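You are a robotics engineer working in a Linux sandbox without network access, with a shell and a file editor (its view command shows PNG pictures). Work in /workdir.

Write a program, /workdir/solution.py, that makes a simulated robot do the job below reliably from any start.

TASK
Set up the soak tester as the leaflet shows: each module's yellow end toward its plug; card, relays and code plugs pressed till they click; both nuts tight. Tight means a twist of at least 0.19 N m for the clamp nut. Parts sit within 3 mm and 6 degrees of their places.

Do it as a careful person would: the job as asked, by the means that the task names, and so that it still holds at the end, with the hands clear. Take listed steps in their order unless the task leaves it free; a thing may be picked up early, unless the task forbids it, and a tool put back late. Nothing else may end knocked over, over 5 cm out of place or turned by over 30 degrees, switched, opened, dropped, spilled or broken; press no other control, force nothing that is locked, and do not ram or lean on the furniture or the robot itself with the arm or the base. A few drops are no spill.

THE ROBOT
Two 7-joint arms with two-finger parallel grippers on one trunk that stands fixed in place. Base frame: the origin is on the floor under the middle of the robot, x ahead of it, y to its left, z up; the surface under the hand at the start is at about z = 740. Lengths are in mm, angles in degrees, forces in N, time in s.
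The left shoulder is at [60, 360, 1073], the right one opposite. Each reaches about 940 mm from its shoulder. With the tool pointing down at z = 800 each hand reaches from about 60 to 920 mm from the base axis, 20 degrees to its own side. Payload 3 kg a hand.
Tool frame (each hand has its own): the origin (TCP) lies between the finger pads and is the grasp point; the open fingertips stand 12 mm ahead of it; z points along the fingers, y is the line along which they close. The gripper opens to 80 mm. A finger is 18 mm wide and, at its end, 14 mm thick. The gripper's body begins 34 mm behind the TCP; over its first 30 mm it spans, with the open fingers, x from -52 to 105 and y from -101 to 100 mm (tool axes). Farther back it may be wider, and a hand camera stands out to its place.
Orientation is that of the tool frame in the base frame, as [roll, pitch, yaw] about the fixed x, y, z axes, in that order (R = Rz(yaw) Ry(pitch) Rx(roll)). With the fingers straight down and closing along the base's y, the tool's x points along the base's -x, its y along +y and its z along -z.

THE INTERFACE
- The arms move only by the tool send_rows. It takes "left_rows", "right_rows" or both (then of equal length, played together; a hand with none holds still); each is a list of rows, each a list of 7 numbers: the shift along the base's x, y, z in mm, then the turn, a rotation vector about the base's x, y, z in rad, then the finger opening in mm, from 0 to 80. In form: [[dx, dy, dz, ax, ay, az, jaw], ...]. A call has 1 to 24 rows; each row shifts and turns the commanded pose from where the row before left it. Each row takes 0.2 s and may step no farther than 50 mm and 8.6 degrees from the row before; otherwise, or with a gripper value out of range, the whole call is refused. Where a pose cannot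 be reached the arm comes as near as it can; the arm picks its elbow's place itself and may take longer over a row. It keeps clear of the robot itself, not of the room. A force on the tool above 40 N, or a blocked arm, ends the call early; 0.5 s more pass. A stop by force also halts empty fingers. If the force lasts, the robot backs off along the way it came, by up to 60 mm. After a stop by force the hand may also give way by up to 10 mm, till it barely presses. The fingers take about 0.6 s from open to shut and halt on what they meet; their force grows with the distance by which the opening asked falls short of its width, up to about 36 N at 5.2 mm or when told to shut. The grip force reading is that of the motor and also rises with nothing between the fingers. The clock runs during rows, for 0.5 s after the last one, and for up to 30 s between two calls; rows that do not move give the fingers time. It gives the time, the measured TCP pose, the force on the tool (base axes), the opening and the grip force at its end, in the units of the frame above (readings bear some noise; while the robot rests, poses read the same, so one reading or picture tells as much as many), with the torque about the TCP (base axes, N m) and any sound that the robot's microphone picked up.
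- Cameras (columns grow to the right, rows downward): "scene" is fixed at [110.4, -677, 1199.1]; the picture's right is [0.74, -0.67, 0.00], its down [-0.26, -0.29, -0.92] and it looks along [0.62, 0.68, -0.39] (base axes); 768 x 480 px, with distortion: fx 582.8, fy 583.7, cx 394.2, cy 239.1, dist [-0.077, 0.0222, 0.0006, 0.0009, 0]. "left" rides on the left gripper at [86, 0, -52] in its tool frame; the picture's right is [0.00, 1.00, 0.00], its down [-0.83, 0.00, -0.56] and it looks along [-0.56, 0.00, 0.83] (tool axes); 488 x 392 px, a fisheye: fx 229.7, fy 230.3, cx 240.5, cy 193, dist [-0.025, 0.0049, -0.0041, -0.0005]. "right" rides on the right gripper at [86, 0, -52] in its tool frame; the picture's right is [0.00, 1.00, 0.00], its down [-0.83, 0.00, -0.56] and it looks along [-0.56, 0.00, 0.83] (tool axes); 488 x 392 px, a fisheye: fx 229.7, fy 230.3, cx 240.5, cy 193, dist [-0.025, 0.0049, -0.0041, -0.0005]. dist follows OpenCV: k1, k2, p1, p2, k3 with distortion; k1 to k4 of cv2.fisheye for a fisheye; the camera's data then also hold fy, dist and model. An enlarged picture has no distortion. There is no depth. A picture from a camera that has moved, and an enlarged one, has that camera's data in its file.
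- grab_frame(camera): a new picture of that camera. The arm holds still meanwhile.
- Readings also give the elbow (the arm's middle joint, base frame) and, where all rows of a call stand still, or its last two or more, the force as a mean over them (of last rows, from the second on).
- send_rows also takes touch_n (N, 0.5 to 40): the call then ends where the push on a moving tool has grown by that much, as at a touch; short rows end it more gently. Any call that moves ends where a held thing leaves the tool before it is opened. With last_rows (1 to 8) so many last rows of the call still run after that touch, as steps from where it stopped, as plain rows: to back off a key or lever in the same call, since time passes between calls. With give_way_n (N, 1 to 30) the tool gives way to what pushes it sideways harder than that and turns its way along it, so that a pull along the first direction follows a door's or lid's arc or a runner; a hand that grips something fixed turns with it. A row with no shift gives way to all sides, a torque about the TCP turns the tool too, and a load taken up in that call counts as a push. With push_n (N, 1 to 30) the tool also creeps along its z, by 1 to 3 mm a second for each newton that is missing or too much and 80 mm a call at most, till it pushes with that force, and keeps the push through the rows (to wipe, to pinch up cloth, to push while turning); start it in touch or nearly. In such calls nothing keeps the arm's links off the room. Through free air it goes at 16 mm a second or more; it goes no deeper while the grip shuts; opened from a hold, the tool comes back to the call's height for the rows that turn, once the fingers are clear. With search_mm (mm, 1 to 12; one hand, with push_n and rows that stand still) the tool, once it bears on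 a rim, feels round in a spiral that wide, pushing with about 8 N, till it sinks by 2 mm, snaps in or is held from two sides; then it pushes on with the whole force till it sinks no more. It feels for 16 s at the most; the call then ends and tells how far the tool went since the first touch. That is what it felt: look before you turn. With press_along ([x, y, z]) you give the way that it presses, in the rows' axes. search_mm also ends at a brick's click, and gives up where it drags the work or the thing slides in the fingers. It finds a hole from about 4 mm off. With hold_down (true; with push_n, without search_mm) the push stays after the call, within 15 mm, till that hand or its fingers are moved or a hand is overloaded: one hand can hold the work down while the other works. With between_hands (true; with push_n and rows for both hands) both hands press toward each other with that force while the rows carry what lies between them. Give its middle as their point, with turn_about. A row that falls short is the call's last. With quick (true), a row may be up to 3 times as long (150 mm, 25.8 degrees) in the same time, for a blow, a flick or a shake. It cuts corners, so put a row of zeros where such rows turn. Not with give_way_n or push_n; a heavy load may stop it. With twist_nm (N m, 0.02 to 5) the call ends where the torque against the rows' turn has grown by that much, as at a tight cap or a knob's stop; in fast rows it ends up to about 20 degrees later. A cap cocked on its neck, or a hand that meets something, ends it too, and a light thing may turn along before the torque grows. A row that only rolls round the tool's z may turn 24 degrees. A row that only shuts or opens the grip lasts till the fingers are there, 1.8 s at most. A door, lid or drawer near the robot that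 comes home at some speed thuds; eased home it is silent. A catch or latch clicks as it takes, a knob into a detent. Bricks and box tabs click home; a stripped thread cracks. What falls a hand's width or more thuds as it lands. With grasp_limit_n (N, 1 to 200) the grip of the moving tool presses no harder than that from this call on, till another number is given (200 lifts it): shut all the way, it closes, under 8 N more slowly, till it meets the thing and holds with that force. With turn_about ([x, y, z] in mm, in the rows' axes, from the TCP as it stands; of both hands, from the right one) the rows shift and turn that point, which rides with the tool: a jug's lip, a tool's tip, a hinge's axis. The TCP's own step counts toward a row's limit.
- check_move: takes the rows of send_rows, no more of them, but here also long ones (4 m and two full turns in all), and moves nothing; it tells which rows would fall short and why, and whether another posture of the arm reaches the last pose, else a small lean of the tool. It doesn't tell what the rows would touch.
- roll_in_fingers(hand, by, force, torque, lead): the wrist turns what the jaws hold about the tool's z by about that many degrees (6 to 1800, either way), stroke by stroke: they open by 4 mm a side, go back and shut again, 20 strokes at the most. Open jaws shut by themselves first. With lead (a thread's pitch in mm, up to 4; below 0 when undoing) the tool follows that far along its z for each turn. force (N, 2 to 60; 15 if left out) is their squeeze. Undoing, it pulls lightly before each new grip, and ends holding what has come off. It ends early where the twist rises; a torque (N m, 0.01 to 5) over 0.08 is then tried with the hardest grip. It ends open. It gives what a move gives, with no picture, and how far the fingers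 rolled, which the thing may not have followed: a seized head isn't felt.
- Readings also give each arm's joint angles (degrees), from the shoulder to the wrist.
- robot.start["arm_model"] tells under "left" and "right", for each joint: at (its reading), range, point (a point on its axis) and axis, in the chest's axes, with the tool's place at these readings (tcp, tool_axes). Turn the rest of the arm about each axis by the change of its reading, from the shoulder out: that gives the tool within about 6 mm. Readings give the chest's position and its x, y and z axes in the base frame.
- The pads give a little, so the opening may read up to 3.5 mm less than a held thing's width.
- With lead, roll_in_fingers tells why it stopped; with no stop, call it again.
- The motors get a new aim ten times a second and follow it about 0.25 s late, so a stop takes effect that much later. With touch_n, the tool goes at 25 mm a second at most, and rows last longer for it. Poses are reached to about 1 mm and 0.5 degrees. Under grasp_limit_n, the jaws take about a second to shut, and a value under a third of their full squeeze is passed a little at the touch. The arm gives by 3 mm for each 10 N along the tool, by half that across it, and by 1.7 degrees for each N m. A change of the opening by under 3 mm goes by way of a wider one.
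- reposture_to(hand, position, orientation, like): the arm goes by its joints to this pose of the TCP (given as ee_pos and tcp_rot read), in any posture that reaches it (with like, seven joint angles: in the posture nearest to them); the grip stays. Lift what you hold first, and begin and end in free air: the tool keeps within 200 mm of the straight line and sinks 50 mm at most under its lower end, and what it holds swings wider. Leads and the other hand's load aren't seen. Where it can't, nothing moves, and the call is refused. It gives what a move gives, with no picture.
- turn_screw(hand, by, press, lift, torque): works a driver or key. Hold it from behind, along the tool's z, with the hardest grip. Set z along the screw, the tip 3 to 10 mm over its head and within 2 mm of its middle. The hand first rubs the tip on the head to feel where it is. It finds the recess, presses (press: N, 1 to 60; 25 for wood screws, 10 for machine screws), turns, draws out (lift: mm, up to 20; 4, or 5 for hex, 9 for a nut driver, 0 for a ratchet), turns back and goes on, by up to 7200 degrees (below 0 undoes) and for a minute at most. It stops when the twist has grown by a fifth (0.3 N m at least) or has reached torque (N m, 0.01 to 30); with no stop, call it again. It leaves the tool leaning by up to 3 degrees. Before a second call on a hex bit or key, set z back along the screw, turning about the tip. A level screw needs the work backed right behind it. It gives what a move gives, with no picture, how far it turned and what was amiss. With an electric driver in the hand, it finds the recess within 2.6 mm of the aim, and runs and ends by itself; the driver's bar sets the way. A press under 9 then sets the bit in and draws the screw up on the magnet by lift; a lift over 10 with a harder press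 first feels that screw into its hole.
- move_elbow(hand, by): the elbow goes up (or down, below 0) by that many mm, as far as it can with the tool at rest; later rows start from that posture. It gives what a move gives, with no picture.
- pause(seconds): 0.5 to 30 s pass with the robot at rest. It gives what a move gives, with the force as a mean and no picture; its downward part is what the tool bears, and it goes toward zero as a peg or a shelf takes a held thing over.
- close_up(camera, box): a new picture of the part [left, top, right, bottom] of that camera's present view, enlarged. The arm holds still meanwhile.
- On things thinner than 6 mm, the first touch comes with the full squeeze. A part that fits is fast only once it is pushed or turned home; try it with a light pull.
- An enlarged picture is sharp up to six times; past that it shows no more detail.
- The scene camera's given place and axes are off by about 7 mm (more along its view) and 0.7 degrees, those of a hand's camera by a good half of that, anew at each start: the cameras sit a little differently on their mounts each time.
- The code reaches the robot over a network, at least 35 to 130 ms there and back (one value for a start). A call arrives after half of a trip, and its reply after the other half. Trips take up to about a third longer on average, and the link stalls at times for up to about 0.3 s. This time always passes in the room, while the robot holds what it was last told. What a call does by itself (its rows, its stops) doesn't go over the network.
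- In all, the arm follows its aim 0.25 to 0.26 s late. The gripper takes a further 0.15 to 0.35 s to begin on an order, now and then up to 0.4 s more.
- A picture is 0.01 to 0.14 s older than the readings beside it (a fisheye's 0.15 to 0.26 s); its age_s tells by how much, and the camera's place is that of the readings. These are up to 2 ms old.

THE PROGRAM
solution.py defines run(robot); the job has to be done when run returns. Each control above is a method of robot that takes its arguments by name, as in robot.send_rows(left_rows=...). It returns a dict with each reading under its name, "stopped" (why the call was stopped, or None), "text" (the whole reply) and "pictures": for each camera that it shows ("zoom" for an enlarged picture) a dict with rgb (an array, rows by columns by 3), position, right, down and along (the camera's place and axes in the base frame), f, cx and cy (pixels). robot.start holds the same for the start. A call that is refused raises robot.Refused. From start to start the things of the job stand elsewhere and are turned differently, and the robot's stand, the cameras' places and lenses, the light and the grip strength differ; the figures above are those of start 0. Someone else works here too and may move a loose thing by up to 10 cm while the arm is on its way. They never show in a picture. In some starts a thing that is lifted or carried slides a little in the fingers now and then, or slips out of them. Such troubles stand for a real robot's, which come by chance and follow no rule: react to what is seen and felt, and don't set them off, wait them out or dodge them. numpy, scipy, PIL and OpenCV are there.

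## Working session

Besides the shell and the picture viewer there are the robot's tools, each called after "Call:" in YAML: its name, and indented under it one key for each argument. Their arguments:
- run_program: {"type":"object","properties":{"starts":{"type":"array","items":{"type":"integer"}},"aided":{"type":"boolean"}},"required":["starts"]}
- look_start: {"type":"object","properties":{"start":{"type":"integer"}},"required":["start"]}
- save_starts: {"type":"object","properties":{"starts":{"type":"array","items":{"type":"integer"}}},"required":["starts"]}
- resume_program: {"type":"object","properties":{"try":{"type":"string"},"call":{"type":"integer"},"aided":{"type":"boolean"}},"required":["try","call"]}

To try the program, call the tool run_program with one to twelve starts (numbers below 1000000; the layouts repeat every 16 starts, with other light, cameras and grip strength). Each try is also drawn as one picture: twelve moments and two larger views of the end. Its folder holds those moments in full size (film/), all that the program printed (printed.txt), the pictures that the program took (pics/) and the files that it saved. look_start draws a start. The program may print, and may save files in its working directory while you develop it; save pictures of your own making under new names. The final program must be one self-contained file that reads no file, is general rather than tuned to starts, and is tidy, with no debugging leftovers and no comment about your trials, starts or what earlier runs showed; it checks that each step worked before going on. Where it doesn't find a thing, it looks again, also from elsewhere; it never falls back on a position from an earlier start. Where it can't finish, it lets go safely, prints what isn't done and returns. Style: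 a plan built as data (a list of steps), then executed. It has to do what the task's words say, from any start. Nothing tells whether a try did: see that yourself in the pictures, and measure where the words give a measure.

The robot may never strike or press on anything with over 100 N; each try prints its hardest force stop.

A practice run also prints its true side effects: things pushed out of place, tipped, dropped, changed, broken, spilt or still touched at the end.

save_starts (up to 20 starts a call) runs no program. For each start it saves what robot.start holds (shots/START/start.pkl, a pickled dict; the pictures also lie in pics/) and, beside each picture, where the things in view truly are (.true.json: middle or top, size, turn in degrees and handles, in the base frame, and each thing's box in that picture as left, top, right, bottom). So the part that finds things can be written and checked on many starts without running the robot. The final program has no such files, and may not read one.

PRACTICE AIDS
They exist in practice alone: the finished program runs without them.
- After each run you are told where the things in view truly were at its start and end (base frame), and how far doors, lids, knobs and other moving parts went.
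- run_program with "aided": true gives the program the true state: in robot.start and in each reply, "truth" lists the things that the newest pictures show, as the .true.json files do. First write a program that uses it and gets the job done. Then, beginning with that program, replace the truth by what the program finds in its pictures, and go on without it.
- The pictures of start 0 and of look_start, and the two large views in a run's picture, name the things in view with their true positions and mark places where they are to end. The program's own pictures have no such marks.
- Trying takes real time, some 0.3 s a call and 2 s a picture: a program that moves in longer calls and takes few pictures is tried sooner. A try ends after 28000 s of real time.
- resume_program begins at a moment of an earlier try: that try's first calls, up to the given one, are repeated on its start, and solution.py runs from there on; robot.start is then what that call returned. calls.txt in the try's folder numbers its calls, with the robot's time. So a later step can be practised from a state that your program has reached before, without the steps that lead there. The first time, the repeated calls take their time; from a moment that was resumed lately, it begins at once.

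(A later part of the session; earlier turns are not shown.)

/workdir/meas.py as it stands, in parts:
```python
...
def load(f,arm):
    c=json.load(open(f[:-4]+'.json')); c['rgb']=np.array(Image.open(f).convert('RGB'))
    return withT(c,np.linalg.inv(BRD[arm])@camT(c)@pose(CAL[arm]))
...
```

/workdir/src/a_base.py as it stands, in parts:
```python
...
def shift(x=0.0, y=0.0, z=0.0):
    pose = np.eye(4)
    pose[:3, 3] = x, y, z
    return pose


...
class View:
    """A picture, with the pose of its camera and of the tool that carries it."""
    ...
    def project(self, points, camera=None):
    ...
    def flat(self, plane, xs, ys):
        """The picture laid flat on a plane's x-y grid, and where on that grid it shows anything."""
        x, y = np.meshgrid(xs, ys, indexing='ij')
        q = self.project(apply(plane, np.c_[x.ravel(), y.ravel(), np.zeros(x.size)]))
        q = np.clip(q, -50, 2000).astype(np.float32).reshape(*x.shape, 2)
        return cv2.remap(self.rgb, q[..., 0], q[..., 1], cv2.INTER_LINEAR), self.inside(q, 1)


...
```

View /workdir/pics/m0.png

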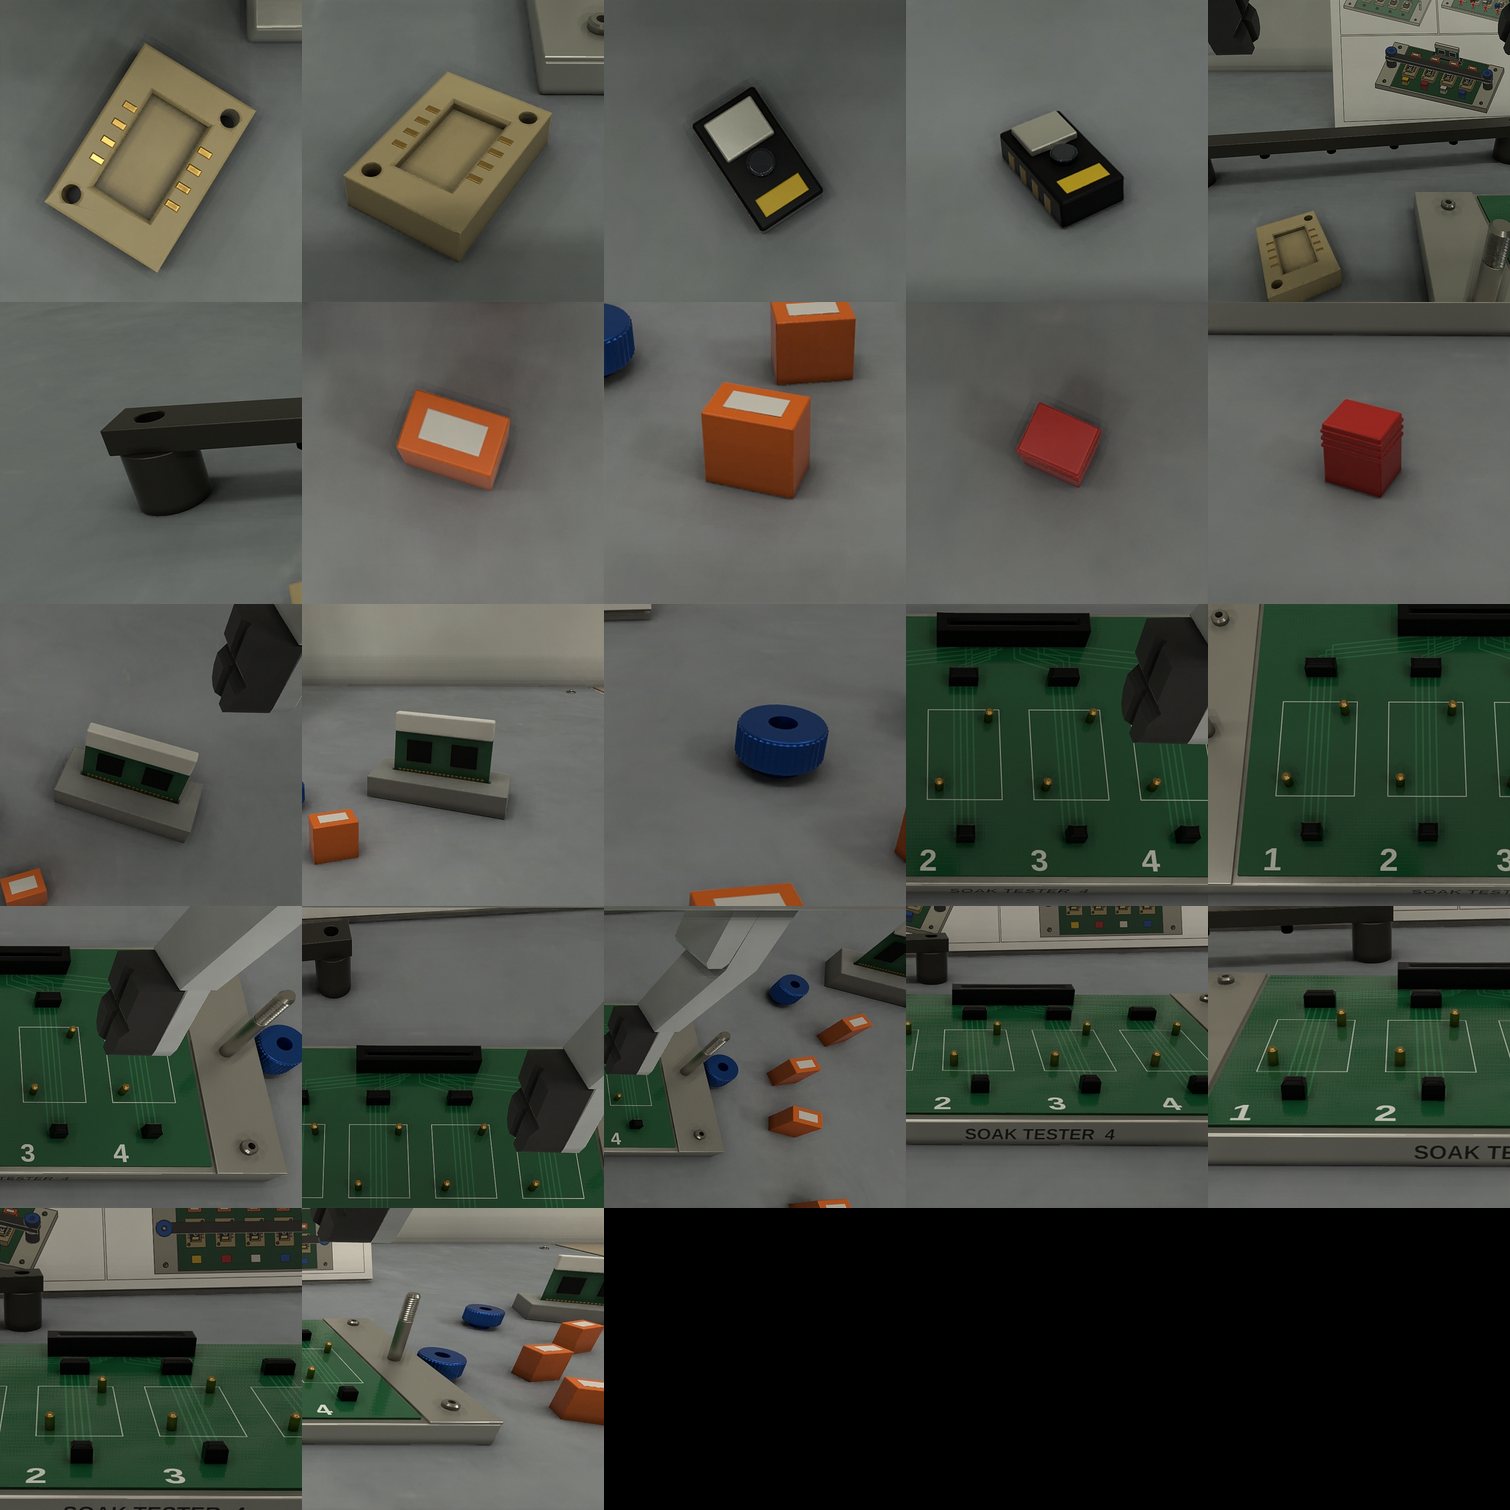

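View /workdir/pics/m1.png

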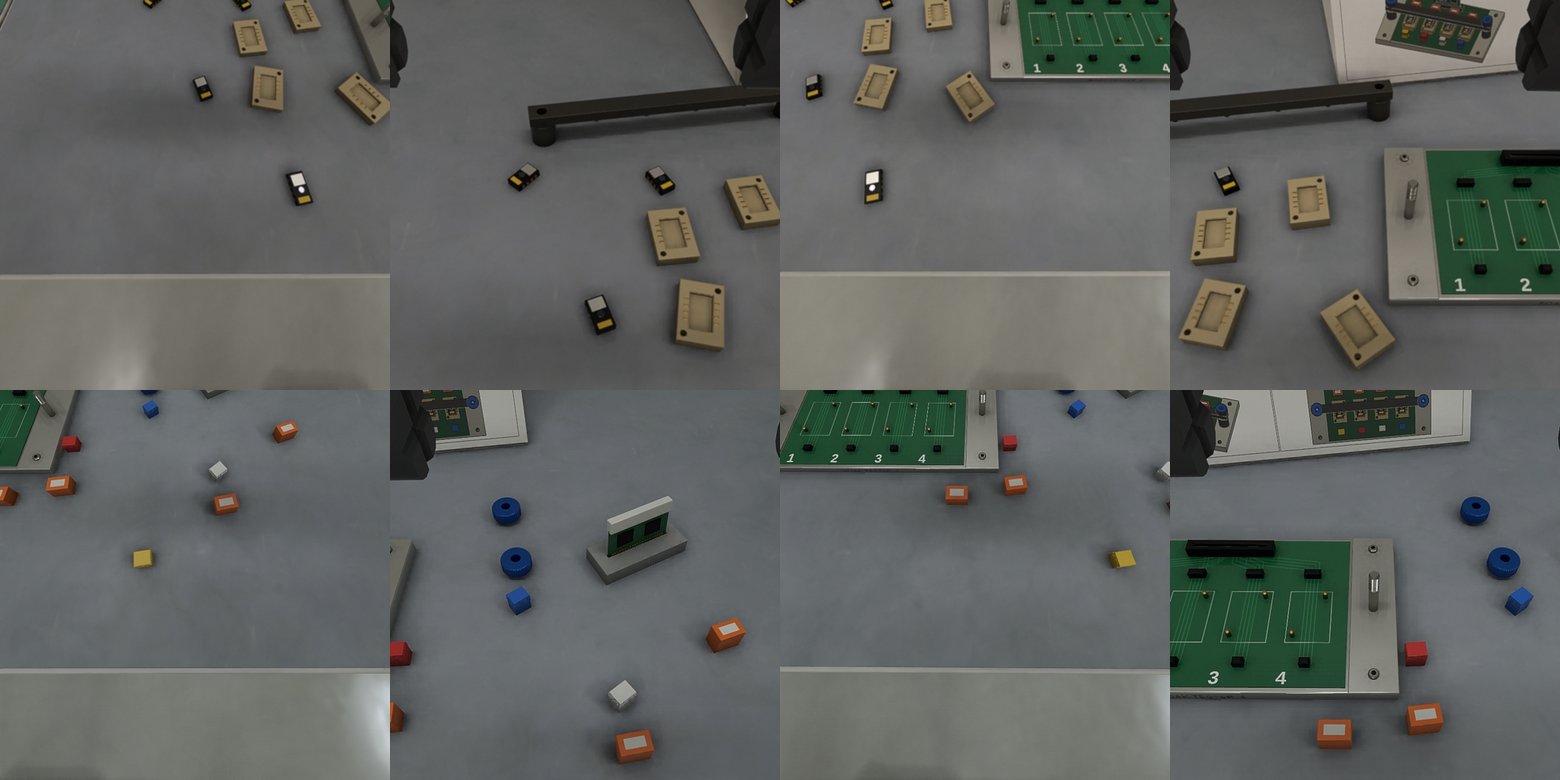

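```bash
cd /workdir && cat > t.py <<'EOF'
exec(open('src/a_base.py').read())
import pickle, glob, json
np.set_printoptions(precision=2, suppress=True, linewidth=170)
ims=[]
for d in sorted(glob.glob('runs/009_*')+glob.glob('runs/010_*')):
    S=pickle.load(open(d+'/survey.pkl','rb')); n=int(d.split('start')[1])
    th=json.load(open(f'shots/{n}/pics/000_scene.true.json'))['things']
    for arm in ('left','right'):
        pics,corr,tester=S[arm]
        meds=[]
        for p in pics:
            v=View(p,corr,np.ones(3)); rgb,seen=v.flat(shift(z=740),np.arange(570,900,5.),np.arange(-450,400,5.))
            meds.append(np.median(rgb[seen],0))
        g=np.median(meds,0); out=''
        for name in (('test socket','clamp bar') if arm=='left' else ('relay','code plug')):
            for t in [t for t in th if t['name']==name][:2 if name=='code plug' else 1]:
                P=np.array(t['centre']); P[2]=t['foot_top_z'][1]
                if name=='relay': P[0]-=5.5
                if name=='clamp bar': P[2]-=3
                v=View(pics[3],corr,110/g); q=v.project(P)[0].round().astype(int)
                c=v.rgb[q[1],q[0]]; h=cv2.cvtColor(c[None,None],cv2.COLOR_RGB2HSV)[0,0]
                out+=f' {name[:6]} {h[0]:.0f} {h[1]:.2f} {h[2]:.0f}'
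        print(n,arm[0],g.round(),np.array(meds)[:,1].round(),out)
        if n in (0,3,10,12): ims+=[pics[0]['rgb'][::-1,::-1],pics[3]['rgb'][::-1,::-1]]
W=np.vstack([np.hstack(ims[i:i+4]) for i in range(0,16,4)])
cv2.imwrite('pics/a.png',cv2.resize(W,None,fx=.8,fy=.8,interpolation=cv2.INTER_AREA)[...,::-1])
EOF
python t.py
```

```text
0 l [106. 110. 104.] [117. 109. 106. 117. 111.  98.]  test s 39 0.32 165 clamp  47 0.19 48
0 r [103. 104. 100.] [106. 104. 115. 102. 101. 104.]  relay 21 0.46 189 code p 45 0.67 176 code p 1 0.59 153
1 l [127. 125. 120.] [131. 128. 122. 126. 124. 122.]  test s 38 0.34 128 clamp  40 0.20 43
1 r [127. 128. 125.] [132. 130. 123. 143. 126. 118.]  relay 19 0.53 157 code p 47 0.78 194 code p 2 0.68 153
10 l [95. 97. 99.] [ 92.  97.  97. 102.  92.  99.]  test s 37 0.30 156 clamp  40 0.21 44
10 r [95. 97. 98.] [ 95.  93. 100.  99.  99.  83.]  relay 18 0.47 176 code p 44 0.63 197 code p 360 0.59 170
12 l [ 94. 100.  95.] [ 95. 108. 104. 103.  97.  94.]  test s 36 0.31 148 clamp  33 0.19 47
12 r [107. 109. 102.] [111. 118. 108. 113. 107.  99.]  relay 19 0.71 150 code p 46 0.78 195 code p 2 0.62 146
15 l [111. 115. 109.] [119. 115. 115. 113. 118. 105.]  test s 37 0.34 108 clamp  38 0.18 42
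15 r [104. 106. 100.] [100. 107. 120. 108. 106.  99.]  relay 20 0.15 190 code p 46 0.79 183 code p 3 0.73 153
2 l [98. 98. 97.] [101.  96.  94.  99. 107.  97.]  test s 38 0.35 129 clamp  37 0.20 41
2 r [ 99. 104. 105.] [108. 104. 103. 105. 103.  96.]  relay 21 0.64 144 code p 45 0.69 183 code p 2 0.72 163
3 l [133. 130. 115.] [135. 128. 130. 138. 131. 118.]  test s 38 0.28 156 clamp  45 0.18 48
3 r [138. 135. 122.] [126. 132. 139. 138. 132. 140.]  relay 18 0.56 147 code p 45 0.62 181 code p 1 0.66 135
4 l [100. 100.  92.] [100. 106.  99. 106. 101.  90.]  test s 38 0.31 152 clamp  50 0.19 44
4 r [101. 102.  96.] [101. 107. 102. 101. 104.  89.]  relay 19 0.43 160 code p 46 0.73 180 code p 2 0.64 154
5 l [90. 96. 95.] [96. 96. 88. 97. 97. 90.]  test s 38 0.32 147 clamp  50 0.16 40
5 r [ 93. 104. 107.] [108. 102. 102. 105. 107.  94.]  relay 18 0.44 193 code p 43 0.64 191 code p 1 0.57 166
6 l [93. 96. 90.] [ 98.  98.  93. 103.  95.  93.]  test s 37 0.30 164 clamp  39 0.18 46
6 r [100. 104.  99.] [107. 108. 112.  97. 100.  92.]  relay 19 0.40 187 code p 46 0.82 170 code p 1 0.55 155
7 l [132. 137. 127.] [126. 135. 138. 141. 138. 130.]  test s 37 0.29 154 clamp  43 0.17 44
7 r [139. 143. 132.] [145. 150. 159. 141. 128. 132.]  relay 18 0.42 163 code p 45 0.73 172 code p 1 0.56 153
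9 l [ 96. 102. 100.] [ 96. 105. 106. 102. 103.  92.]  test s 37 0.32 154 clamp  40 0.18 40
9 r [ 97. 103. 101.] [107. 104. 116.  97. 101.  92.]  relay 18 0.37 170 code p 45 0.65 172 code p 1 0.57 153
```

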